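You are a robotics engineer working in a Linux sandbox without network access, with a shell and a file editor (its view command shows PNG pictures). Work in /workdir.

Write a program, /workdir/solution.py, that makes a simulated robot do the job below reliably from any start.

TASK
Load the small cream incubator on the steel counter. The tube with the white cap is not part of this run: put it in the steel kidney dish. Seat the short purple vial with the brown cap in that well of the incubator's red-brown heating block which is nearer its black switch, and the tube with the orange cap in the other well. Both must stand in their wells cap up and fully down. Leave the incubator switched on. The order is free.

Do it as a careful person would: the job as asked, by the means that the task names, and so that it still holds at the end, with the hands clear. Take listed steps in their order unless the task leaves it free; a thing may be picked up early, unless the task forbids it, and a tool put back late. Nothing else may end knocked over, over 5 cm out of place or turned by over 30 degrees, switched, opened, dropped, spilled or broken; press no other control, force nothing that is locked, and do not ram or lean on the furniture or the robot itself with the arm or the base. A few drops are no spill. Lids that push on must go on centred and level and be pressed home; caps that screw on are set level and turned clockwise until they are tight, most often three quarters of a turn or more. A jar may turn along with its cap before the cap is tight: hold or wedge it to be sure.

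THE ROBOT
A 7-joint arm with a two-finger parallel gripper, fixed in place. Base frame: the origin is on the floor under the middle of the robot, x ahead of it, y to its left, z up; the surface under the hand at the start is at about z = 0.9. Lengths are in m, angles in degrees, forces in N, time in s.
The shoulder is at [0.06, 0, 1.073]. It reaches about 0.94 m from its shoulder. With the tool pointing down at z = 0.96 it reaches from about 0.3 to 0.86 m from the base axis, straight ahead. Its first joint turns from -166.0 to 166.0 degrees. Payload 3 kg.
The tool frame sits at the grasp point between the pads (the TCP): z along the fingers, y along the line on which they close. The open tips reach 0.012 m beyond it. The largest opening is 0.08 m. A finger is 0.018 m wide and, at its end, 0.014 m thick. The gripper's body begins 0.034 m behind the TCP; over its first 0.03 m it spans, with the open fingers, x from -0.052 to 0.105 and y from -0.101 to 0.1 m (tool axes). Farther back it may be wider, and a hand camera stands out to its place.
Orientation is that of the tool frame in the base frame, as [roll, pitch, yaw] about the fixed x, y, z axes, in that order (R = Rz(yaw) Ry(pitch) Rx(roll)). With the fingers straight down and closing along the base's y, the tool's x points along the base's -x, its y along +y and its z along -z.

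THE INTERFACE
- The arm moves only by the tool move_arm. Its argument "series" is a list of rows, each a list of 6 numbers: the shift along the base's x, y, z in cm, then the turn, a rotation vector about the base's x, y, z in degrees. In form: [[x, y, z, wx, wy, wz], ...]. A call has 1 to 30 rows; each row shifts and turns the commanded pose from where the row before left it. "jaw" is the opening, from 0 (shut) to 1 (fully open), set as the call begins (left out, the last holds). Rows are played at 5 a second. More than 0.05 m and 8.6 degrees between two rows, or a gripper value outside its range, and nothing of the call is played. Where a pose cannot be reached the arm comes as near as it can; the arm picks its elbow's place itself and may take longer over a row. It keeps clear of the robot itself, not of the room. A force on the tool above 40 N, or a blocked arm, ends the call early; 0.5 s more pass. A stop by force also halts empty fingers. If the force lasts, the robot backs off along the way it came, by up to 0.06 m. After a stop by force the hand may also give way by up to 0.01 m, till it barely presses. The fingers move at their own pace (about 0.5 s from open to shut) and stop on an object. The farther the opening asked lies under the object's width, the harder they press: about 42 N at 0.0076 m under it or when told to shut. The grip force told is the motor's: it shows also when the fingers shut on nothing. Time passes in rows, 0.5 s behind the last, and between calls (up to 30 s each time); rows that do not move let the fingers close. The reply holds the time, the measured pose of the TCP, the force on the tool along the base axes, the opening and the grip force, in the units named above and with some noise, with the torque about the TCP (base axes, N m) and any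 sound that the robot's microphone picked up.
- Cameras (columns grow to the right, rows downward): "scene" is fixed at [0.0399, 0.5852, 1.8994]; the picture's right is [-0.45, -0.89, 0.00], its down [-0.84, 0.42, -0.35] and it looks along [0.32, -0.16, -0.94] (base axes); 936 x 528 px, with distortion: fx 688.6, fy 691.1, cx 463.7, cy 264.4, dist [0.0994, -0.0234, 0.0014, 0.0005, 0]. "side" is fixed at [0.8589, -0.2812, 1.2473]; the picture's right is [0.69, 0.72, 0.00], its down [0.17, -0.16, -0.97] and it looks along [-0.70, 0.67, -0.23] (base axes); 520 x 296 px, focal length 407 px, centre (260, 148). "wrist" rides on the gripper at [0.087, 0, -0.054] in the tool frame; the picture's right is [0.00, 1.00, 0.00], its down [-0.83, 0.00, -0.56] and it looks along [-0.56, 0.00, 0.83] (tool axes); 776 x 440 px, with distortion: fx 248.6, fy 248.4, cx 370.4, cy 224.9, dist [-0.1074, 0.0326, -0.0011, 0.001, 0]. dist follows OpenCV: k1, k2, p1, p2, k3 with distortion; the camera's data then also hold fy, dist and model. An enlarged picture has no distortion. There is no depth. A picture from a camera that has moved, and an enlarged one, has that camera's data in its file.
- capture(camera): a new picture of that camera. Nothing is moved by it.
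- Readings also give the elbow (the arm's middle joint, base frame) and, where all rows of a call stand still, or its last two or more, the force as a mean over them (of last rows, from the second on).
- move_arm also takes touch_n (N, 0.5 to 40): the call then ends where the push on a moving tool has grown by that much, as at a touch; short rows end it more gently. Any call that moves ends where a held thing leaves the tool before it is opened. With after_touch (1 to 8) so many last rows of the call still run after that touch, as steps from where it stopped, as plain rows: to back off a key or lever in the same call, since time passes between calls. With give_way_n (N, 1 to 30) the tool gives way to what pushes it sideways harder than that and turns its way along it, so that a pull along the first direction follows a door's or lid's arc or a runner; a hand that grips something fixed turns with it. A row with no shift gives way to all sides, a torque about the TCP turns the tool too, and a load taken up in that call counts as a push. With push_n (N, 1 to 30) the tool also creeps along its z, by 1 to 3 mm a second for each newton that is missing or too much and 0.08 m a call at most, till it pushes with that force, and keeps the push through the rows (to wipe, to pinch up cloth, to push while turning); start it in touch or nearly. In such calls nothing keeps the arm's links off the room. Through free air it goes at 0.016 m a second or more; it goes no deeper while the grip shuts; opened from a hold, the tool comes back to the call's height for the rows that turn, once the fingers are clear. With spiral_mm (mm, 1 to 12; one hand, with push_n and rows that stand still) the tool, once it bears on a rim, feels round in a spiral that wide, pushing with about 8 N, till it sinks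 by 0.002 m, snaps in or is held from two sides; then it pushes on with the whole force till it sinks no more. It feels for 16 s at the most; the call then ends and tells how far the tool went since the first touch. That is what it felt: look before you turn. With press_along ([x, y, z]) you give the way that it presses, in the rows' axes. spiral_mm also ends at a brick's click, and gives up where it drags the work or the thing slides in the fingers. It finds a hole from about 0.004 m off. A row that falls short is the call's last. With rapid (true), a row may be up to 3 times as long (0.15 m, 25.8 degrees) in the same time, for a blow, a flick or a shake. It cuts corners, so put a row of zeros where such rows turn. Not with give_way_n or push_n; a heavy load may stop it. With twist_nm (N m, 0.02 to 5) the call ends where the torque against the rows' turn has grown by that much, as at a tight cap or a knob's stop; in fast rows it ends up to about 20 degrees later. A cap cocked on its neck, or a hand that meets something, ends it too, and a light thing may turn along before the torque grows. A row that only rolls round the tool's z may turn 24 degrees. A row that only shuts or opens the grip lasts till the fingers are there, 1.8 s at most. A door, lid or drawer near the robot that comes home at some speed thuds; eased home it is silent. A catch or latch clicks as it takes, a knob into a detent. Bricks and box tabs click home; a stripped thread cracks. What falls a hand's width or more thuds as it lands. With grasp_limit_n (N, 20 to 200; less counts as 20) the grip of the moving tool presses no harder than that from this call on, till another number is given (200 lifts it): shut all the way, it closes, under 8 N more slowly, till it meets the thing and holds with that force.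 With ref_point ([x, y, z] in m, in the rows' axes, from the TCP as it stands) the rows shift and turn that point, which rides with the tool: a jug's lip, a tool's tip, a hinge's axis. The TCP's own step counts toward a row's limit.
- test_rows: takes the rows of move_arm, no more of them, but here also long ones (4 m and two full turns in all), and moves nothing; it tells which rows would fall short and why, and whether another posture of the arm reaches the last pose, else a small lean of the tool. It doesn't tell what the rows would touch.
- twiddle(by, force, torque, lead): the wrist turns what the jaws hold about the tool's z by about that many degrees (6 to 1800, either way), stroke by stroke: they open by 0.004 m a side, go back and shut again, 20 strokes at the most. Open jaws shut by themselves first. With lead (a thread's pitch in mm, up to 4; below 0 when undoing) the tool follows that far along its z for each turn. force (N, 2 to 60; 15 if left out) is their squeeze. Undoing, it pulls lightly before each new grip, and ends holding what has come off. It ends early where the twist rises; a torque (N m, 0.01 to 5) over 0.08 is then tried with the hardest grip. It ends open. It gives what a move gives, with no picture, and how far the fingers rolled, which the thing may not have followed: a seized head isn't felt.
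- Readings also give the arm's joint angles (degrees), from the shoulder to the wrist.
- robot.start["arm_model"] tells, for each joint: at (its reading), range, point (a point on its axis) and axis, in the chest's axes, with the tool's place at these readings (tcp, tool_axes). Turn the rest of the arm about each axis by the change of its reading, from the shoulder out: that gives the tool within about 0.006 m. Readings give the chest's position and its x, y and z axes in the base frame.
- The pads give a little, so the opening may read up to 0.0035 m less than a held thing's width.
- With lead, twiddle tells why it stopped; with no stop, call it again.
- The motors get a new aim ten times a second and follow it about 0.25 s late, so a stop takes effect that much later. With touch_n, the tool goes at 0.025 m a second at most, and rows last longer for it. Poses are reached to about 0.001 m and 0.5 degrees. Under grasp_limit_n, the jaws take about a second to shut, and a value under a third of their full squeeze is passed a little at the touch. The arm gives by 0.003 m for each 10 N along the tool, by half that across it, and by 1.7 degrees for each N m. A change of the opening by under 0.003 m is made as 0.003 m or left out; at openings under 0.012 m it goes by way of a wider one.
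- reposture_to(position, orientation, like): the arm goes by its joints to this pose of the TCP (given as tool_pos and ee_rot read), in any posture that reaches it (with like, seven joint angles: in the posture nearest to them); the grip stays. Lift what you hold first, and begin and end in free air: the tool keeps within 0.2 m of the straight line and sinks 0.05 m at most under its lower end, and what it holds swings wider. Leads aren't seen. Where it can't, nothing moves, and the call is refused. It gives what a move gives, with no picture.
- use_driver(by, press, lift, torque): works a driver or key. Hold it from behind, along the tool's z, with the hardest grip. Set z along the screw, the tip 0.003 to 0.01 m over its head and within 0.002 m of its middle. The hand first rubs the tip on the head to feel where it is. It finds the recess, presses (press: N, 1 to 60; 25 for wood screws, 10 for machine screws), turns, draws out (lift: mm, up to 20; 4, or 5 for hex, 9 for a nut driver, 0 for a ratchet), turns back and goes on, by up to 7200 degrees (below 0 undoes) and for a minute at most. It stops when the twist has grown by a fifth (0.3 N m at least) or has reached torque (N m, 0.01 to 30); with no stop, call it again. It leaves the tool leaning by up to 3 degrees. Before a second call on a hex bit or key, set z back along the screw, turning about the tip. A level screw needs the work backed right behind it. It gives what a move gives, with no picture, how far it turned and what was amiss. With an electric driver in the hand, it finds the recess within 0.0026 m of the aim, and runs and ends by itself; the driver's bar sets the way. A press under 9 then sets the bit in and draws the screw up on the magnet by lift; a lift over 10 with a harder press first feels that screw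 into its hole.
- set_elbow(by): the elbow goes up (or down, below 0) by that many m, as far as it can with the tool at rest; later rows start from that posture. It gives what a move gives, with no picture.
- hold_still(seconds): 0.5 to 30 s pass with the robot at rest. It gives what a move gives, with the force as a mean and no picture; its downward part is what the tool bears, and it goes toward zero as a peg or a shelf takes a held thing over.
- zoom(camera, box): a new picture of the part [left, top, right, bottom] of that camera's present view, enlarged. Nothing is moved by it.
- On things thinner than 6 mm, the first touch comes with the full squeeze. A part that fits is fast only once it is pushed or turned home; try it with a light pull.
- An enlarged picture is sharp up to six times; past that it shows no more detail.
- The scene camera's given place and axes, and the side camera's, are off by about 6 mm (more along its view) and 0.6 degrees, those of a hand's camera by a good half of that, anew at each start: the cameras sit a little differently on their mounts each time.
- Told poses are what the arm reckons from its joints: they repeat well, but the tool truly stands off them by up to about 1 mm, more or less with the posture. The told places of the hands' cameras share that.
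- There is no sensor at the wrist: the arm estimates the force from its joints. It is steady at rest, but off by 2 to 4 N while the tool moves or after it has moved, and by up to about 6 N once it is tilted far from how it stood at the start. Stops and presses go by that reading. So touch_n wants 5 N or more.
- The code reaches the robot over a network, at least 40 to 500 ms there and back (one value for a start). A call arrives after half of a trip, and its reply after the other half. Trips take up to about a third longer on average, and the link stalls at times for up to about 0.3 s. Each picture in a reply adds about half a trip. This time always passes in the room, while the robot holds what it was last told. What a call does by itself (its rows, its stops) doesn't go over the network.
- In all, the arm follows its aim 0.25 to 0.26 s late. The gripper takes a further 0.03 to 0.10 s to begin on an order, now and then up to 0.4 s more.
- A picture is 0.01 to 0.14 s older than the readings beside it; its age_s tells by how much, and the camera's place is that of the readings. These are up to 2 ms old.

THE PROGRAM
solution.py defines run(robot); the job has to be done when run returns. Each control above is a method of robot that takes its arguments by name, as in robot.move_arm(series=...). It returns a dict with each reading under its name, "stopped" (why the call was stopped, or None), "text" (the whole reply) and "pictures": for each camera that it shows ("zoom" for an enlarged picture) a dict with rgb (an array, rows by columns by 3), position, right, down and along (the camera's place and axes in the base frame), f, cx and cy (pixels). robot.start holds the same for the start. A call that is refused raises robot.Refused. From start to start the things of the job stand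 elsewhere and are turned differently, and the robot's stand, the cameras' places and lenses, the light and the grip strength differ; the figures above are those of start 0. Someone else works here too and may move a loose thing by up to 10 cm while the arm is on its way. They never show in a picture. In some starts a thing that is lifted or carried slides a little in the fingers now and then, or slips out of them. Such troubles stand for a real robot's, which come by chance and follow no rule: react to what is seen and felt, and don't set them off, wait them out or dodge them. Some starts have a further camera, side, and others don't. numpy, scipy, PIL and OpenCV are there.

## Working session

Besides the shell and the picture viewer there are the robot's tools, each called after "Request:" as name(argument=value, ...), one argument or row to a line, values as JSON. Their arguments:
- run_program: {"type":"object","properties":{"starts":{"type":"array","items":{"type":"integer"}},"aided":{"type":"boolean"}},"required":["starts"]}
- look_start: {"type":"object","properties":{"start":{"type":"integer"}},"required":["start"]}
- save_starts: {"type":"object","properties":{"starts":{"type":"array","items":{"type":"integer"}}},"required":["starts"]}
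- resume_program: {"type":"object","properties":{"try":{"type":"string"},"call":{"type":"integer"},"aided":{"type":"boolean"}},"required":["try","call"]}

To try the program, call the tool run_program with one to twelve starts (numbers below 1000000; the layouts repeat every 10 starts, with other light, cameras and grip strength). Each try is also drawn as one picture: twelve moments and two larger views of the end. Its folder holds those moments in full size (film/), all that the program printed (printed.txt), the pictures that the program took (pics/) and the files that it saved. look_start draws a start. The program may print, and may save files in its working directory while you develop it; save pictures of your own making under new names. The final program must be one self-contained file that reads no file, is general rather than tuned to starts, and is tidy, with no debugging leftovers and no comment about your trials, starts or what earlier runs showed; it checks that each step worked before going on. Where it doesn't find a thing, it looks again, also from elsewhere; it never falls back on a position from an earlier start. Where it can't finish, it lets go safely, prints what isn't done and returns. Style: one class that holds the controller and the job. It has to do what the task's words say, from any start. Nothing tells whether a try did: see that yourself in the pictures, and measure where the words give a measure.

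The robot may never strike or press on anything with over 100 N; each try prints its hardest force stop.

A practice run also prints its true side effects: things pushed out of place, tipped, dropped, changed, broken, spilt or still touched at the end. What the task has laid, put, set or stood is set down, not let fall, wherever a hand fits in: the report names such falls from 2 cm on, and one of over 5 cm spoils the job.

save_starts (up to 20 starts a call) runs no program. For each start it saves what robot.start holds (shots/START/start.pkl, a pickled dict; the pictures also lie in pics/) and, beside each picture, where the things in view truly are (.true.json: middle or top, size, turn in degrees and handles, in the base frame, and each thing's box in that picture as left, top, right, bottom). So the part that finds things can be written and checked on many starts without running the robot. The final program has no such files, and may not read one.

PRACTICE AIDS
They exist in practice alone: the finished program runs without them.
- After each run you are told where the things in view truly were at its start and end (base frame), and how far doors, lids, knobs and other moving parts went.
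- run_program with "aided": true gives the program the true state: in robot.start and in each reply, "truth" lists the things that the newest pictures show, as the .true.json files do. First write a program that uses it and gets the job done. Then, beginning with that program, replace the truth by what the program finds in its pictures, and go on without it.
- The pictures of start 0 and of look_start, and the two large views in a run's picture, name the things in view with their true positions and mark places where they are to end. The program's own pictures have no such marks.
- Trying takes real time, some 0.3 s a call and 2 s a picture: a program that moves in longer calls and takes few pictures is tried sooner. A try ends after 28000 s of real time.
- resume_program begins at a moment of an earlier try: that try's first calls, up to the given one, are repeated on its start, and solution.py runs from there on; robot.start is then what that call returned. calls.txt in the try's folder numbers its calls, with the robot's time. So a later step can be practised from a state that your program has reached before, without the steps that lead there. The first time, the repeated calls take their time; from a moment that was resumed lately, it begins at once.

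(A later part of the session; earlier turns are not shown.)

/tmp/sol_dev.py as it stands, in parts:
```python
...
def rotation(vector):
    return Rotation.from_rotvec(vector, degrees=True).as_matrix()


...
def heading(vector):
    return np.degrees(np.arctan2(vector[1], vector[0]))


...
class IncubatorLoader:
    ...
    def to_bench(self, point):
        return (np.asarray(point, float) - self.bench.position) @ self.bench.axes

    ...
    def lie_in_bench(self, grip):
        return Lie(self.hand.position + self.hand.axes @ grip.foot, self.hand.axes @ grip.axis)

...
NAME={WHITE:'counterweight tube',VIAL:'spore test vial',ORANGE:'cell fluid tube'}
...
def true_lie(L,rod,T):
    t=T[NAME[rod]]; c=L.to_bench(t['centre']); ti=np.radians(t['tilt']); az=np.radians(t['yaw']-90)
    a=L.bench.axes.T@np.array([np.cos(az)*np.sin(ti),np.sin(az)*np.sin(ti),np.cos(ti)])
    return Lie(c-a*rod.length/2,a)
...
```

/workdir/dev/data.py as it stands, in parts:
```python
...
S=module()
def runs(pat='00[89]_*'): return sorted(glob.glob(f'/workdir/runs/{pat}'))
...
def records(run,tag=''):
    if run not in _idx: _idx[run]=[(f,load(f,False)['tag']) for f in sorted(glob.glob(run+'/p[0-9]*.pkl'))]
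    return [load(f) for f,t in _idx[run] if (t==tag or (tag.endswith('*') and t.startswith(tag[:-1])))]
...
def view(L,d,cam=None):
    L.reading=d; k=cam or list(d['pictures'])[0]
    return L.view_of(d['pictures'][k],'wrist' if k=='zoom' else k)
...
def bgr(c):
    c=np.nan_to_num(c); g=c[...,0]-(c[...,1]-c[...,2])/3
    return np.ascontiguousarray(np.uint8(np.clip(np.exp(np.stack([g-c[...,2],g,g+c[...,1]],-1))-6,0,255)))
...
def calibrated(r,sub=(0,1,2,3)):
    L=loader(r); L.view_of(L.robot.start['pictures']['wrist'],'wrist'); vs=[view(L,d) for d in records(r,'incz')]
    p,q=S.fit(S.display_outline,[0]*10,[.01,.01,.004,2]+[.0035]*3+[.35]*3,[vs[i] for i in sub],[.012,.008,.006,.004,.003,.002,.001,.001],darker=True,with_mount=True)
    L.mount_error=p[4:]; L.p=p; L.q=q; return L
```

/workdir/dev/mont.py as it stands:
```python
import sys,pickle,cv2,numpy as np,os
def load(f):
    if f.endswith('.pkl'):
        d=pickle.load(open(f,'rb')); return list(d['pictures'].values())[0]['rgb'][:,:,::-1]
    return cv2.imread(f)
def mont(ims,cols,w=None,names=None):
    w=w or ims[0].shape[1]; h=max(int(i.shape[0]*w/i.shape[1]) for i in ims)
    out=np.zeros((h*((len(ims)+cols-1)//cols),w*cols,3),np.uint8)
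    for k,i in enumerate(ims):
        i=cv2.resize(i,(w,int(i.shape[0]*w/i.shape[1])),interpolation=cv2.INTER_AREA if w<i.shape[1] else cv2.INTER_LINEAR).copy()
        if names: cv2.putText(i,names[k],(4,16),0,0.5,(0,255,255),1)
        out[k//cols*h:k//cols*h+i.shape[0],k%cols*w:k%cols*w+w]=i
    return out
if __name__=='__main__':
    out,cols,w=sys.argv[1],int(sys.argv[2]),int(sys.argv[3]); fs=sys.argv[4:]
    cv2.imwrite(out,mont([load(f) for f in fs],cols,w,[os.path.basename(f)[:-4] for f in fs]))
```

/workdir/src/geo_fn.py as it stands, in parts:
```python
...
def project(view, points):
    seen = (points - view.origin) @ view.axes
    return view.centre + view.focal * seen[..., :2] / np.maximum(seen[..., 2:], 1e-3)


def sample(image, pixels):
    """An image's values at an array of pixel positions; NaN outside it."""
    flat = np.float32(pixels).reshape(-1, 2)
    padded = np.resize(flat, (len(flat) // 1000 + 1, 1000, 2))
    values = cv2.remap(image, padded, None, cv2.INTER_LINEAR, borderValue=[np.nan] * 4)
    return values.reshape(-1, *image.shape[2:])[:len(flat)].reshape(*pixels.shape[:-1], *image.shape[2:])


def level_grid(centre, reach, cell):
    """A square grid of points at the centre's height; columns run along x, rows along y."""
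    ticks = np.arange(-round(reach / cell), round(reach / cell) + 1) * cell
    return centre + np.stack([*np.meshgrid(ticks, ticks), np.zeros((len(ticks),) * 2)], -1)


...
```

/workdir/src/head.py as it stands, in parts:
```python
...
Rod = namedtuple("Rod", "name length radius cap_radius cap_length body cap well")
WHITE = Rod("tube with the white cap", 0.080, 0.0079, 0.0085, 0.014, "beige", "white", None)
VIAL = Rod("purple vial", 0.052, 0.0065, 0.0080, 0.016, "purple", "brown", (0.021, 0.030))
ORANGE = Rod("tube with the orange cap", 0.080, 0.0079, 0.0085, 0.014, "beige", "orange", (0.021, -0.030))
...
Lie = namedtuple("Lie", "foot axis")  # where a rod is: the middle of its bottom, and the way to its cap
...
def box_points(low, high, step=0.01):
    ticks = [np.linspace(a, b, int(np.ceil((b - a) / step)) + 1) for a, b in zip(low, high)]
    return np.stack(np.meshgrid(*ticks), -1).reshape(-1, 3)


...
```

View /workdir/v/a.png

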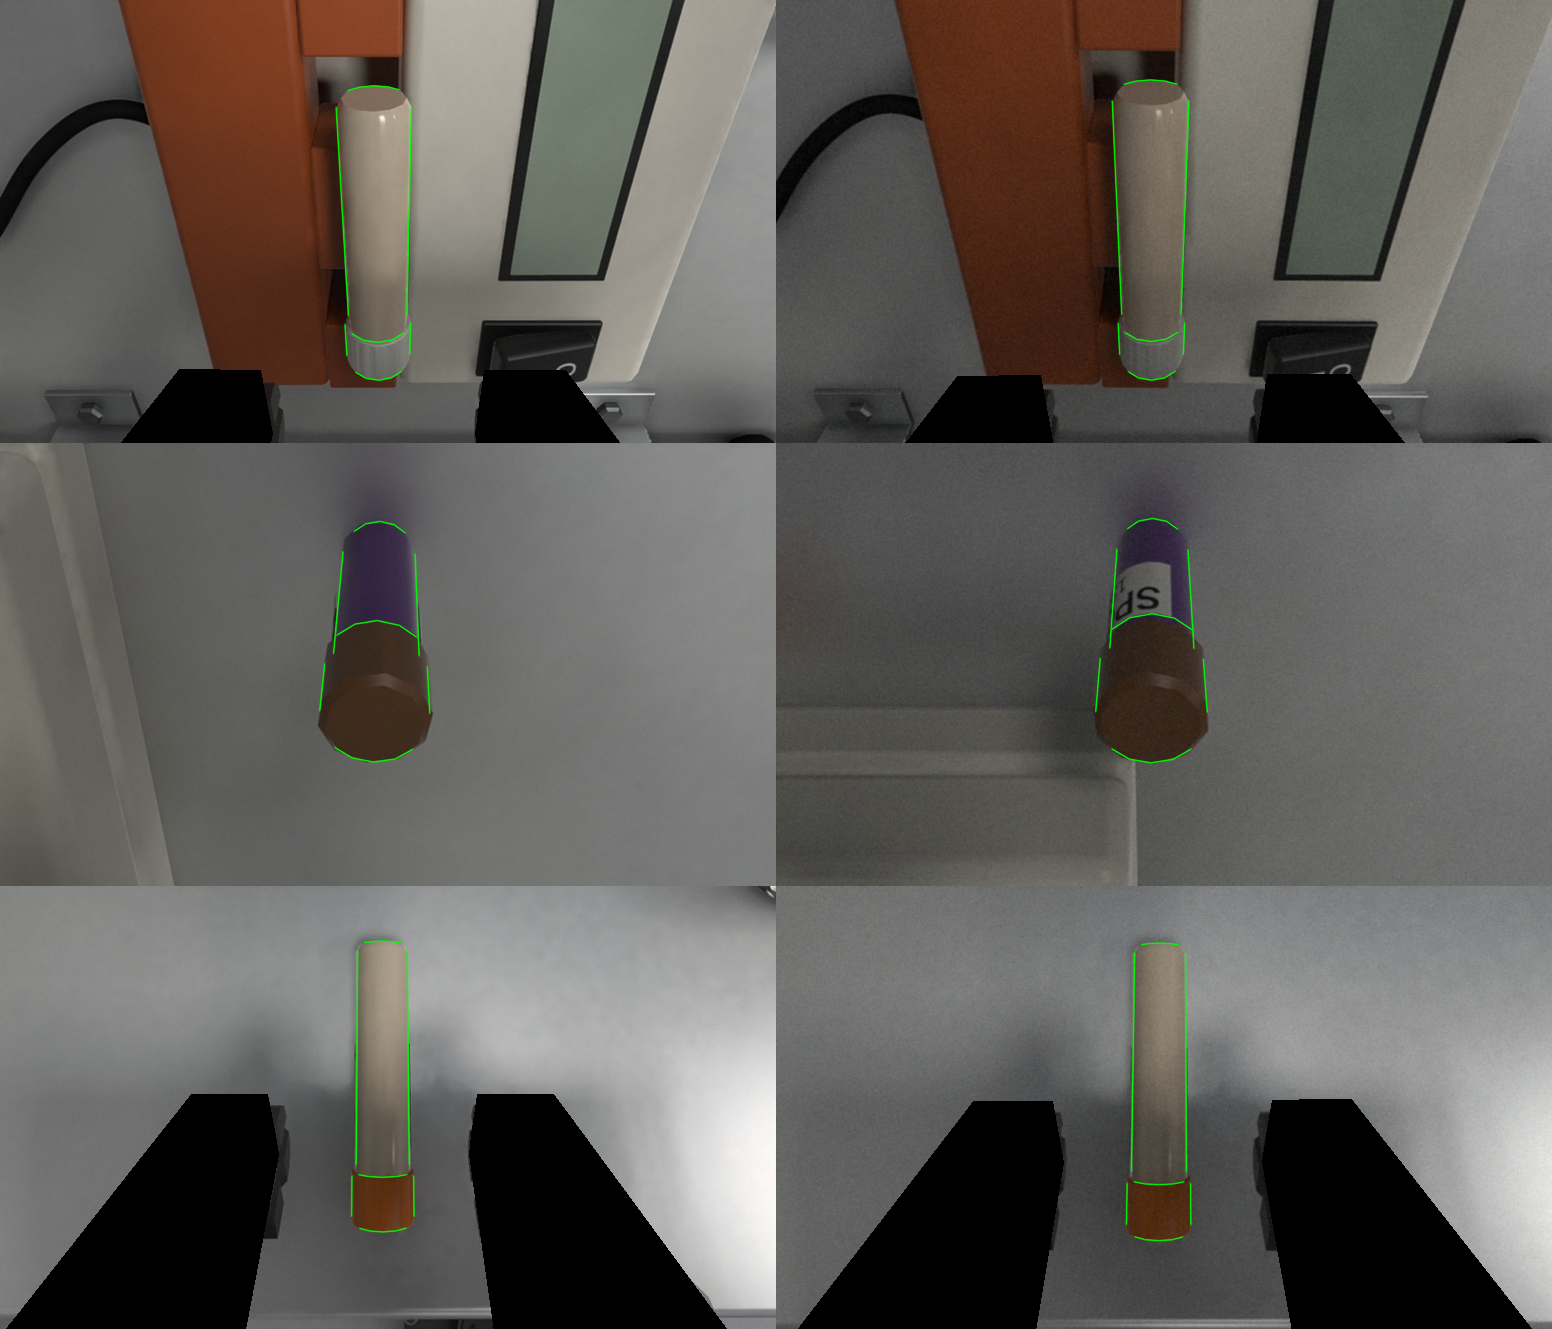

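```bash
cd /workdir; sed -i 's/0.080, 0.0079, 0.0085, 0.014,/0.080, 0.0079, 0.0089, 0.0143,/; s/0.052, 0.0065, 0.0080, 0.016,/0.052, 0.0066, 0.0080, 0.0154,/; s/^BEVEL = .*/BEVEL = 0.0008/' src/head.py; cat > dev/c3.py <<'E'
from data import *
def med(v,P): return np.nanmedian(S.sample(v.colour,S.project(v,P)).reshape(-1,3),0)
rows={}
for r in runs():
    L=calibrated(r); rows.setdefault('tint',[]).append(L.tints['wrist'])
    v=view(L,records(r,'incz')[0])
    for n,b in dict(cream=(-.012,.005,-.06,.06,.048),block=(.04,.065,-.06,.06,.048),disp=(-.04,-.025,-.05,.015,.049),frame=(-.047,-.046,-.05,.015,.049),counter=(-.05,.05,-.11,-.09,0)).items():
        rows.setdefault(n,[]).append(med(v,S.box_points((b[0],b[2],b[4]),(b[1],b[3],b[4]),.002)))
    for rod in S.RODS:
        for tag in ('spot ','findz ','grip '):
            for i in ((0,-1) if tag!='spot ' and rod is not S.ORANGE else (0,) if tag!='grip ' else (0,1)):
                ds=records(r,tag+S.NAME[rod])
                if not ds: continue
                d=ds[i]; v=view(L,d); l=S.true_lie(L,rod,d['truth'])
                if tag=='grip ': l=L.lie_in_bench(S.Lie(*d['state']['grip']))
                if r[-2:] in('22','26','23') and (i or rod is S.ORANGE): continue
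                lo=.012 if (tag=='findz ' and i and rod is S.VIAL) else 0
                b=l.foot+np.linspace(.004,.028 if rod is not S.VIAL else .012,20)[:,None]*l.axis; c=l.foot+np.linspace(rod.length-.008,rod.length-.003,20)[:,None]*l.axis
                rows.setdefault(f'{rod.cap} body {tag}{i}',[]).append(med(v,b)); rows.setdefault(f'{rod.cap} cap {tag}{i}',[]).append(med(v,c))
for k,a in rows.items(): a=np.array(a); print(f'{k:24s}',np.nanmedian(a,0),np.nanmin(a,0),np.nanmax(a,0))
E
python dev/c3.py 2>/dev/null
```

```text
tint                     [ 0.   -0.02  0.  ] [ 0.   -0.13 -0.07] [0.   0.02 0.03]
cream                    [5.04 0.02 0.07] [4.82 0.02 0.05] [5.16 0.03 0.07]
block                    [4.19 0.66 0.5 ] [3.95 0.63 0.45] [4.31 0.68 0.56]
disp                     [ 4.7  -0.08  0.1 ] [ 4.49 -0.09  0.09] [ 4.83 -0.08  0.11]
frame                    [ 3.52 -0.01 -0.  ] [ 3.33 -0.06 -0.03] [3.65 0.02 0.04]
counter                  [ 4.76 -0.01 -0.01] [ 4.56 -0.02 -0.02] [ 4.91 -0.    0.  ]
white body spot 0        [4.8  0.09 0.13] [4.57 0.08 0.12] [5.   0.1  0.14]
white cap spot 0         [4.68 0.03 0.04] [4.53 0.01 0.03] [4.75 0.08 0.13]
white body findz 0       [4.99 0.08 0.11] [4.67 0.06 0.06] [5.33 0.1  0.13]
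white cap findz 0        [4.99 0.01 0.03] [ 4.72 -0.    0.02] [5.14 0.02 0.04]
white body findz -1      [4.84 0.08 0.11] [4.55 0.01 0.03] [5.14 0.09 0.12]
white cap findz -1       [4.84 0.01 0.03] [4.75 0.   0.02] [4.97 0.09 0.13]
white body grip 0        [4.66 0.09 0.12] [4.43 0.02 0.05] [4.77 0.1  0.14]
white cap grip 0         [4.39 0.08 0.12] [4.21 0.07 0.1 ] [4.65 0.1  0.13]
white body grip -1       [4.68 0.08 0.12] [4.54 0.01 0.04] [4.99 0.09 0.13]
white cap grip -1        [4.56 0.08 0.11] [4.29 0.07 0.1 ] [4.66 0.1  0.12]
brown body spot 0        [ 4.36  0.16 -0.24] [ 3.99  0.01 -0.55] [4.91 0.34 0.04]
brown cap spot 0         [3.96 0.31 0.31] [3.8  0.29 0.27] [4.11 0.34 0.34]
brown body findz 0       [ 4.34  0.09 -0.15] [ 4.11 -0.03 -0.59] [4.72 0.36 0.04]
brown cap findz 0        [4.05 0.34 0.35] [3.87 0.31 0.32] [4.18 0.37 0.38]
brown body findz -1      [ 3.8   0.56 -0.52] [ 3.05  0.09 -0.63] [4.26 0.76 0.07]
brown cap findz -1       [3.98 0.34 0.35] [3.78 0.31 0.32] [4.1  0.35 0.38]
brown body grip 0        [ 3.93  0.34 -0.59] [ 3.72  0.02 -0.66] [4.74 0.43 0.03]
brown cap grip 0         [3.9  0.29 0.26] [3.7  0.27 0.24] [4.05 0.32 0.33]
brown body grip -1       [ 3.74  0.64 -0.74] [ 3.67  0.59 -0.78] [ 3.87  0.66 -0.65]
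brown cap grip -1        [3.77 0.34 0.31] [3.55 0.31 0.29] [3.9  0.36 0.35]
orange body spot 0       [5.05 0.08 0.12] [4.9  0.07 0.11] [5.12 0.08 0.13]
orange cap spot 0        [3.91 0.59 0.79] [3.75 0.57 0.74] [3.97 0.62 0.94]
orange body findz 0      [4.74 0.08 0.12] [4.53 0.07 0.11] [4.89 0.09 0.13]
orange cap findz 0       [4.32 0.54 0.54] [4.14 0.48 0.38] [4.72 0.56 0.64]
orange body grip 0       [4.94 0.08 0.12] [4.74 0.07 0.12] [5.08 0.09 0.13]
orange cap grip 0        [3.56 0.56 0.72] [3.38 0.55 0.66] [3.72 0.58 0.82]
orange body grip 1       [4.47 0.09 0.13] [4.03 0.08 0.11] [4.89 0.13 0.14]
orange cap grip 1        [3.55 0.53 0.55] [3.24 0.51 0.42] [3.75 0.56 0.78]
```

```bash
cd /workdir; cat > dev/c4.py <<'E'
from data import *
acc=[];ims=[]
for r in runs():
    L=calibrated(r)
    for tag,i in (('surveyz',1),('surveyz',0),('findz counterweight tube',-1),('dish',1)):
        try: d=records(r,tag)[i]
        except IndexError: continue
        v=view(L,d); D=d['truth']['kidney dish']
        c=L.to_bench(D['centre']); yaw=D['yaw']-S.heading(L.bench.axes[:,0])
        g=S.level_grid(np.array([0,0,.042]),0.14,0.00035)@S.rotation(yaw*S.UP).T+[*c[:2],0]
        a=S.sample(v.colour,S.project(v,g))[200:600]
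        if tag=='dish' or (tag.startswith('findz') and len(ims)<6): ims.append(bgr(a))
        if tag=='surveyz':
            gx=cv2.Sobel(a[...,0].copy(),-1,1,0); gy=cv2.Sobel(a[...,0].copy(),-1,0,1); acc.append(np.minimum(np.hypot(gx,gy),.3))
m=np.nanmean(acc,0); m=np.uint8(np.clip(np.nan_to_num(m)/.3*255,0,255)); m=cv2.resize(cv2.cvtColor(m,8),None,fx=2,fy=2)
def rim(R,w,A,y0):
    t=np.radians(np.linspace(-A,A,25)); e=np.radians(np.linspace(0,180,11)[1:-1])
    d=np.c_[np.sin(t),-np.cos(t)]; C=np.array([0,y0+R]); end=C+R*d[-1]+w*np.c_[np.sin(t[-1]+e),-np.cos(t[-1]+e)]
    return np.vstack([C+(R+w)*d,end,C+(R-w)*d[::-1],(end*[-1,1])[::-1]])
for p in rim(.118,.0405,45.5,-.0175): cv2.circle(m,(int((p[0]+.14)/.000175),int((p[1]+.07)/.000175)),2,(0,0,255),-1)
cv2.imwrite('v/a.png',np.vstack([m[:,:1600],mont(ims[:12],4,400)]))
E
python dev/c4.py 2>/dev/null
```

```text
(no output)
```

View /workdir/v/a.png

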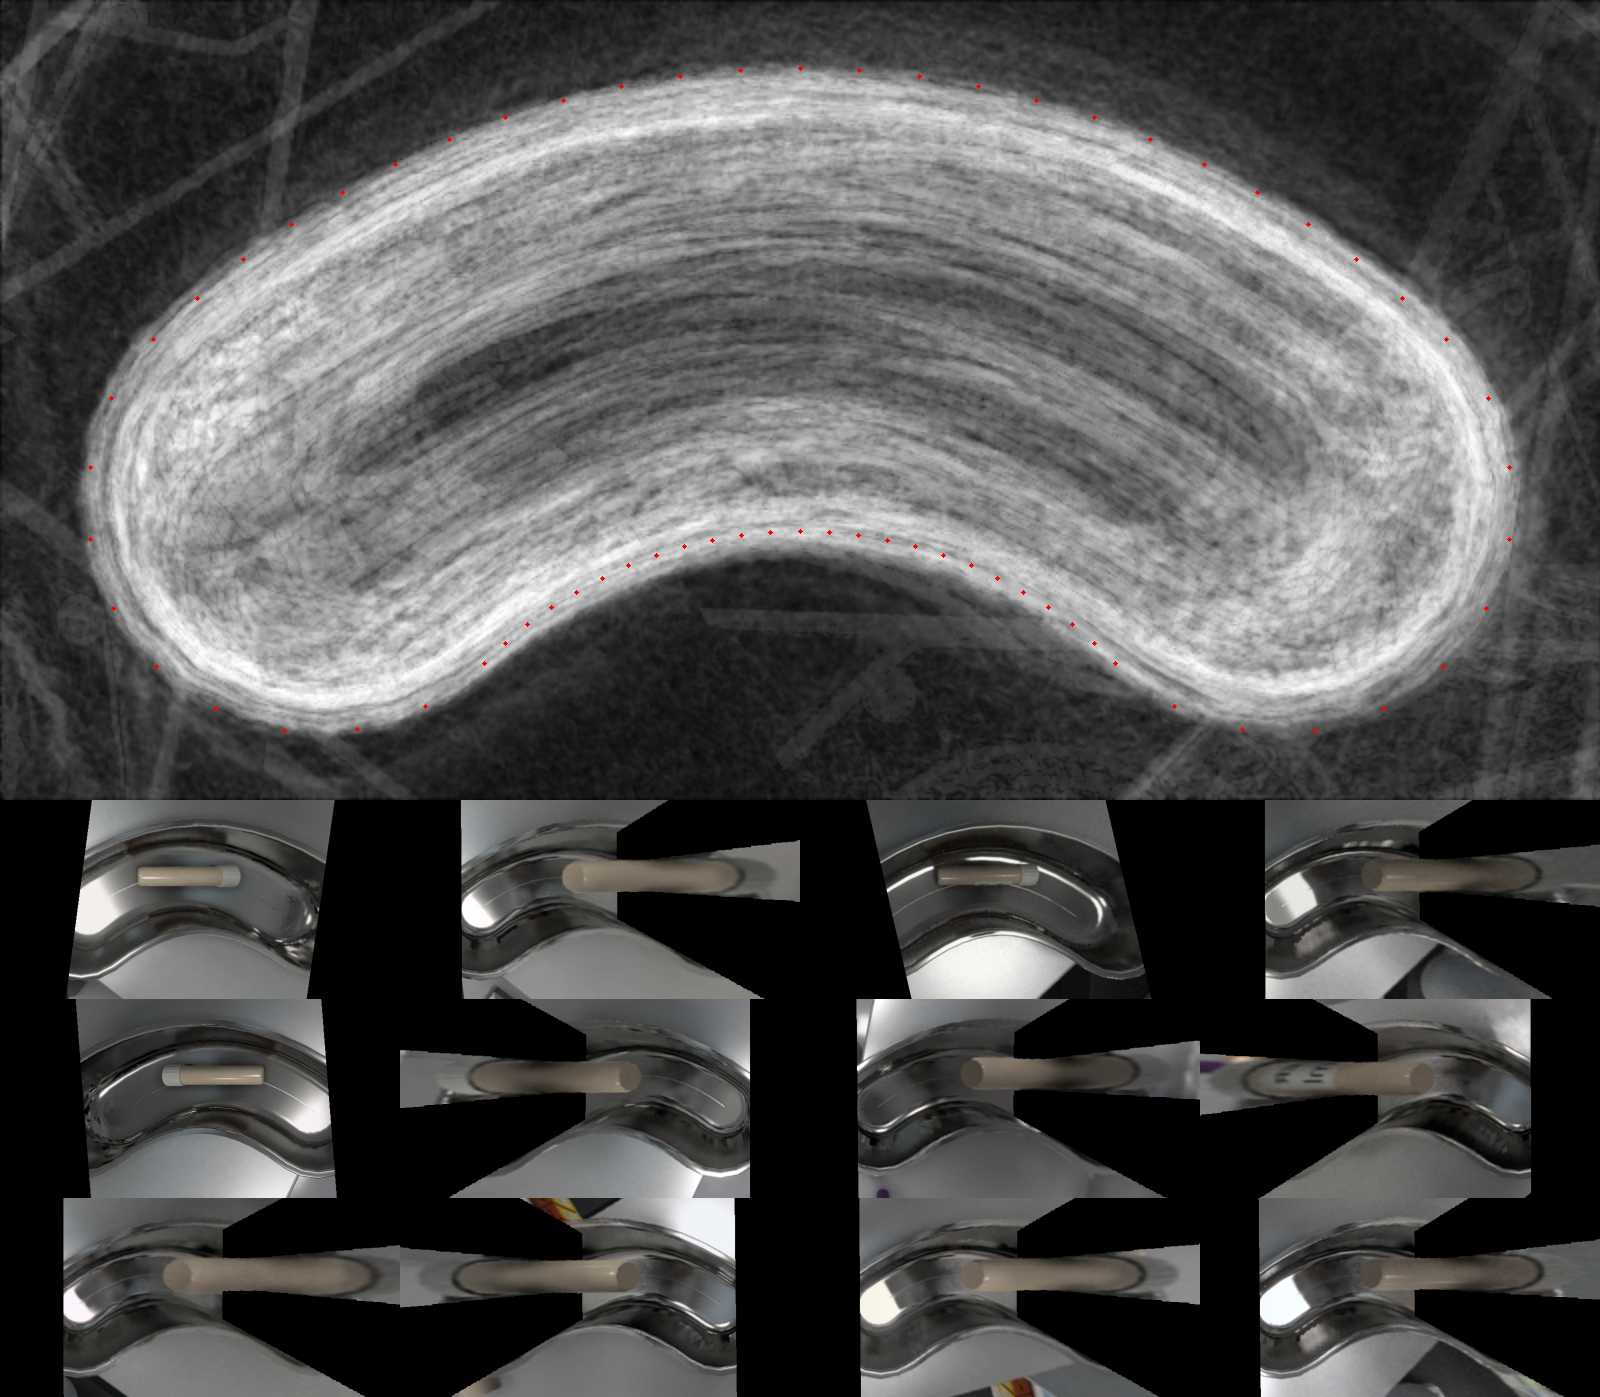

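```bash
cd /workdir && wc -l src/* dev/*.py && cat src/head.py src/geo_fn.py
```

```text
  180 src/arm.py
   54 src/eye.py
  142 src/geo_fn.py
  100 src/head.py
  219 src/job.py
   80 dev/aid.py
   14 dev/c1.py
   22 dev/c2.py
   20 dev/c3.py
   21 dev/c4.py
   47 dev/data.py
   22 dev/e1.py
   42 dev/e2.py
   32 dev/e3.py
   45 dev/e4.py
   31 dev/geo.py
   68 dev/lib.py
   16 dev/mont.py
   11 dev/truths.py
 1166 total
"""Load the incubator: white-capped tube into the dish, vial and orange-capped tube into the wells, power on.

All planning is done in the bench frame: its origin lies on the counter under the middle of the
incubator, x points toward the wall, y toward the switch's side, z up. Lengths in m, angles in degrees.
"""
from collections import namedtuple

import cv2
import numpy as np
from scipy.spatial.transform import Rotation

UP = np.array([0.0, 0.0, 1.0])
DOWN = np.diag([-1.0, 1.0, -1.0])

Rod = namedtuple("Rod", "name length radius cap_radius cap_length body cap well")
WHITE = Rod("tube with the white cap", 0.080, 0.0079, 0.0089, 0.0143, "beige", "white", None)
VIAL = Rod("purple vial", 0.052, 0.0066, 0.0080, 0.0154, "purple", "brown", (0.021, 0.030))
ORANGE = Rod("tube with the orange cap", 0.080, 0.0079, 0.0089, 0.0143, "beige", "orange", (0.021, -0.030))
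RODS = (WHITE, VIAL, ORANGE)

Lie = namedtuple("Lie", "foot axis")  # where a rod is: the middle of its bottom, and the way to its cap
Pose = namedtuple("Pose", "position axes")
View = namedtuple("View", "colour origin axes focal centre")  # colour: see colour_of; NaN where the fingers are

BLOCK_TOP, WELL_FLOOR = 0.048, 0.020
SWITCH_ON_END = np.array([-0.018, 0.050, 0.057])
DISPLAY, DISPLAY_FRAME = np.array([-0.0477, -0.0181, -0.0581, 0.0223, 0.0492]), 0.0029
BEVEL = 0.0008
DISH_RIM, DISH_FLOOR = 0.042, 0.004
LAY_BY = [(-0.19, -0.06), (-0.19, 0.0), (-0.19, -0.12), (-0.15, -0.03), (-0.23, -0.09)]

# What stands on the counter, as boxes: x from, x to, y from, y to, top.
FURNITURE = [
    (-0.070, 0.070, -0.070, 0.070, BLOCK_TOP),  # incubator
    (-0.050, -0.018, 0.038, 0.062, 0.062),  # its switch
    (-0.260, 0.500, 0.150, 0.700, 0.600),  # autoclave
    (-0.160, 0.250, 0.120, 0.150, 0.060),  # its brackets
    (-0.065, 0.200, -0.470, -0.188, 0.062),  # sealer table
    (0.095, 0.210, -0.500, -0.125, 0.160),  # sealer
    (0.095, 0.210, -0.540, -0.230, 0.250),  # its arm
    (-0.120, 0.500, -1.000, -0.640, 0.450),  # drying cabinet
    (-0.200, -0.120, -0.740, -0.660, 0.040),  # needle guide
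    (0.320, 0.500, -1.000, 0.700, 0.900),  # wall
]
MAP_CORNER, MAP_CELL, MAP_SHAPE = np.array([-0.6, -1.0]), 0.002, (850, 550)

# The hand behind its fingers, as boxes in the tool frame: low corner, high corner.
HAND = [
    ((-0.022, -0.101, -0.050), (0.022, 0.101, -0.036)),
    ((-0.030, -0.101, -0.130), (0.030, 0.101, -0.050)),
    ((-0.052, -0.040, -0.090), (-0.030, 0.040, -0.046)),
    ((0.070, -0.014, -0.090), (0.107, 0.014, -0.048)),
    ((0.030, -0.014, -0.110), (0.090, 0.014, -0.075)),
    ((-0.055, -0.055, -0.270), (0.055, 0.055, -0.110)),
]
FULL_GAP, GRIP_FORCE, TOUCH_FORCE = 0.08, 30, 6


class Setback(Exception):
    """A step did not work out; the job goes on from what the cameras then show."""


def unit(vector):
    vector = np.asarray(vector, float)
    return vector / np.maximum(np.linalg.norm(vector, axis=-1, keepdims=True), 1e-9)


def rotation(vector):
    return Rotation.from_rotvec(vector, degrees=True).as_matrix()


def turn_between(axes, goal):
    return Rotation.from_matrix(goal @ axes.T).as_rotvec(degrees=True)


def heading(vector):
    return np.degrees(np.arctan2(vector[1], vector[0]))


def hand_axes(yaw, lean_x=0.0, lean_y=0.0):
    """Tool axes of a hand that points down, is turned by yaw and then leant about a level axis."""
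    return rotation([lean_x, lean_y, 0]) @ rotation(yaw * UP) @ DOWN


def box_points(low, high, step=0.01):
    ticks = [np.linspace(a, b, int(np.ceil((b - a) / step)) + 1) for a, b in zip(low, high)]
    return np.stack(np.meshgrid(*ticks), -1).reshape(-1, 3)


def finger_points(gap):
    """Points of the two fingers in the tool frame, one array each."""
    finger = box_points((-0.009, 0.0, -0.036), (0.009, 0.014, 0.012), 0.006)
    finger[:, 1] = gap / 2 + finger[:, 1] * (1 + 23 * (0.012 - finger[:, 2]))
    return finger, finger * [1, -1, 1]


def along(rod, lie, count=9):
    """Points on a rod's axis, from its foot to its top."""
    return lie.foot + np.linspace(0, rod.length, count)[:, None] * lie.axis


def colour_of(rgb):
    """Brightness, red over green and green over blue, as logarithms: shade leaves the last two alone."""
    red, green, blue = np.moveaxis(np.log(np.float32(rgb) + 6), -1, 0)
    return np.stack([(red + green + blue) / 3, red - green, green - blue], -1)


def remount(view, error):
    """A view as it is when the camera sits off its told place by this shift and turn."""
    return view._replace(origin=view.origin + view.axes @ error[:3], axes=view.axes @ rotation(error[3:]))


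def project(view, points):
    seen = (points - view.origin) @ view.axes
    return view.centre + view.focal * seen[..., :2] / np.maximum(seen[..., 2:], 1e-3)


def sample(image, pixels):
    """An image's values at an array of pixel positions; NaN outside it."""
    flat = np.float32(pixels).reshape(-1, 2)
    padded = np.resize(flat, (len(flat) // 1000 + 1, 1000, 2))
    values = cv2.remap(image, padded, None, cv2.INTER_LINEAR, borderValue=[np.nan] * 4)
    return values.reshape(-1, *image.shape[2:])[:len(flat)].reshape(*pixels.shape[:-1], *image.shape[2:])


def level_grid(centre, reach, cell):
    """A square grid of points at the centre's height; columns run along x, rows along y."""
    ticks = np.arange(-round(reach / cell), round(reach / cell) + 1) * cell
    return centre + np.stack([*np.meshgrid(ticks, ticks), np.zeros((len(ticks),) * 2)], -1)


def placed(points, x, y, yaw):
    return points @ rotation(yaw * UP).T + [x, y, 0]


def segments(corners, step=0.005):
    """A chain of points, cut into short segments."""
    chain = np.vstack([np.linspace(a, b, int(np.linalg.norm(b - a) / step) + 2)[:-1]
                       for a, b in zip(corners, corners[1:])] + [corners[-1]])
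    return np.stack([chain[:-1], chain[1:]], 1)


def find_edges(view, outline, reach, darker):
    """Look across each segment of an outline for a step in colour.

    Gives the steps' pixels, the segments' normals in metres per pixel, and the steps' strengths (NaN if hidden).
    """
    ends = project(view, outline)
    tangent = unit(ends[:, 1] - ends[:, 0])
    normal = np.c_[-tangent[:, 1], tangent[:, 0]]
    scale = view.focal / np.maximum((outline.mean(1) - view.origin) @ view.axes[:, 2], 0.01)
    shares = np.linspace(-1, 1, 41)
    offsets = shares * (reach * scale)[:, None]
    width = np.maximum(1.0, scale * max(0.0002, reach / 12))[:, None]
    base = ends[:, :1] + np.linspace(0.05, 0.95, 10)[:, None] * (ends[:, 1:] - ends[:, :1])
    sides = [sample(view.colour, base[:, None] + (offsets + side * width)[..., None, None] * normal[:, None, None]).mean(2)
             for side in (1, -1)]
    step = sides[0] - sides[1]
    strength = np.maximum(-step[..., 0], 0) if darker else np.linalg.norm(step * [1, 2, 2], axis=-1)
    best = np.argmax(np.nan_to_num(strength) * np.exp(-shares ** 2), axis=1)
    rows = np.arange(len(best))
    found = np.where(np.isnan(strength[:, 20]), np.nan, strength[rows, best])
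    return ends.mean(1) + offsets[rows, best, None] * normal, normal / scale[:, None], found


def fit(outline, guess, spread, views, reaches, darker=False, with_mount=False):
    """Fit a model to the edges in some views; give its parameters and the share of its visible outline that was met.

    outline(parameters, view) gives the model's edges as segments. Each parameter is held to its guess
    by its spread. With a mount, the last six parameters are the camera's mounting error.
    """
    def seen(parameters, view):
        view = remount(view, parameters[-6:]) if with_mount else view
        return view, outline(parameters, view)

    def misses(parameters):
        middles = np.vstack([project(*seen(parameters, view)).mean(1) for view in views])
        return np.sum((middles - pixels) * normals, axis=1)

    guess, spread = np.asarray(guess, float), np.asarray(spread, float)
    parameters = guess.copy()
    for reach in reaches:
        found = [find_edges(*seen(parameters, view), reach, darker) for view in views]
        pixels, normals, strength = (np.concatenate(part) for part in zip(*found))
        trust = np.nan_to_num(strength ** 2 / (strength ** 2 + 0.06 ** 2))
        slopes = np.column_stack([100 * (misses(parameters + 0.01 * step) - misses(parameters)) for step in np.diag(spread)])
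        for _ in range(4):
            miss = misses(parameters)
            weighted = slopes.T * trust / (miss ** 2 + (reach / 4) ** 2)
            parameters = parameters - spread * np.linalg.solve(
                weighted @ slopes + np.eye(len(guess)), weighted @ miss + (parameters - guess) / spread)
    visible = ~np.isnan(strength)
    met = trust * (np.abs(misses(parameters)) < reaches[-1] / 3)
    return parameters, met.sum() / max(visible.sum(), 0.4 * len(visible))


def rectangle(x0, x1, y0, y1, z):
    return np.array([[x0, y0, z], [x0, y1, z], [x1, y1, z], [x1, y0, z], [x0, y0, z]])


def dish_rim(dish):
    t = np.radians(np.arange(0, 360, 6))
    shape = np.c_[0.125 * np.cos(t), 0.045 * np.sin(t) - 0.016 + 0.035 * np.cos(t) ** 2, np.full(len(t), DISH_RIM)]
    return shape @ rotation(dish[2] * UP).T + [*dish[:2], 0]


def dish_channel(dish):
    return rotation(dish[2] * UP) @ [0, -0.016, 0] + [*dish[:2], 0]


def display_outline(parameters, _view=None):
    """Both edges of the display's black frame, each running with the black on the same side."""
    x, y, z, yaw = parameters[:4]
    outer = rectangle(*DISPLAY)
    inner = rectangle(*(DISPLAY + np.array([1, -1, 1, -1, 0]) * DISPLAY_FRAME))[::-1]
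    return placed(np.vstack([segments(outer), segments(inner)]), x, y, yaw) + z * UP


def rod_outline(rod, lie, eye):
    """A rod's sides, its two ends and the rim of its cap, as they stand out from this eye."""
    foot, axis = lie
    neck = rod.length - rod.cap_length
    height = (eye - foot) @ axis
    near = unit(eye - foot - height * axis)
    side = np.cross(axis, near)
    distance = max((eye - foot) @ near, 0.02)

    def ring(station, radius, angles):
        angles = np.radians(angles)[:, None]
        return foot + station * axis + radius * (np.cos(angles) * near + np.sin(angles) * side)

    chains = []
    for sign in (1, -1):
        for start, end, radius, count in ((0, neck, rod.radius, 13), (neck, rod.length, rod.cap_radius, 4)):
            angle = sign * np.degrees(np.arccos([radius / distance]))
            chains.append(np.linspace(ring(start + 0.0015, radius, angle)[0], ring(end - 0.0015, radius, angle)[0], count))
    arc = np.linspace(-50, 50, 5)
    for station, radius, turned in ((0, rod.radius - BEVEL, height < 0), (neck, rod.cap_radius, False),
                                    (rod.length, rod.cap_radius - BEVEL, height > rod.length)):
        chains.append(ring(station, radius, arc + 180 * turned))
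    return np.vstack([np.stack([chain[:-1], chain[1:]], 1) for chain in chains])
```

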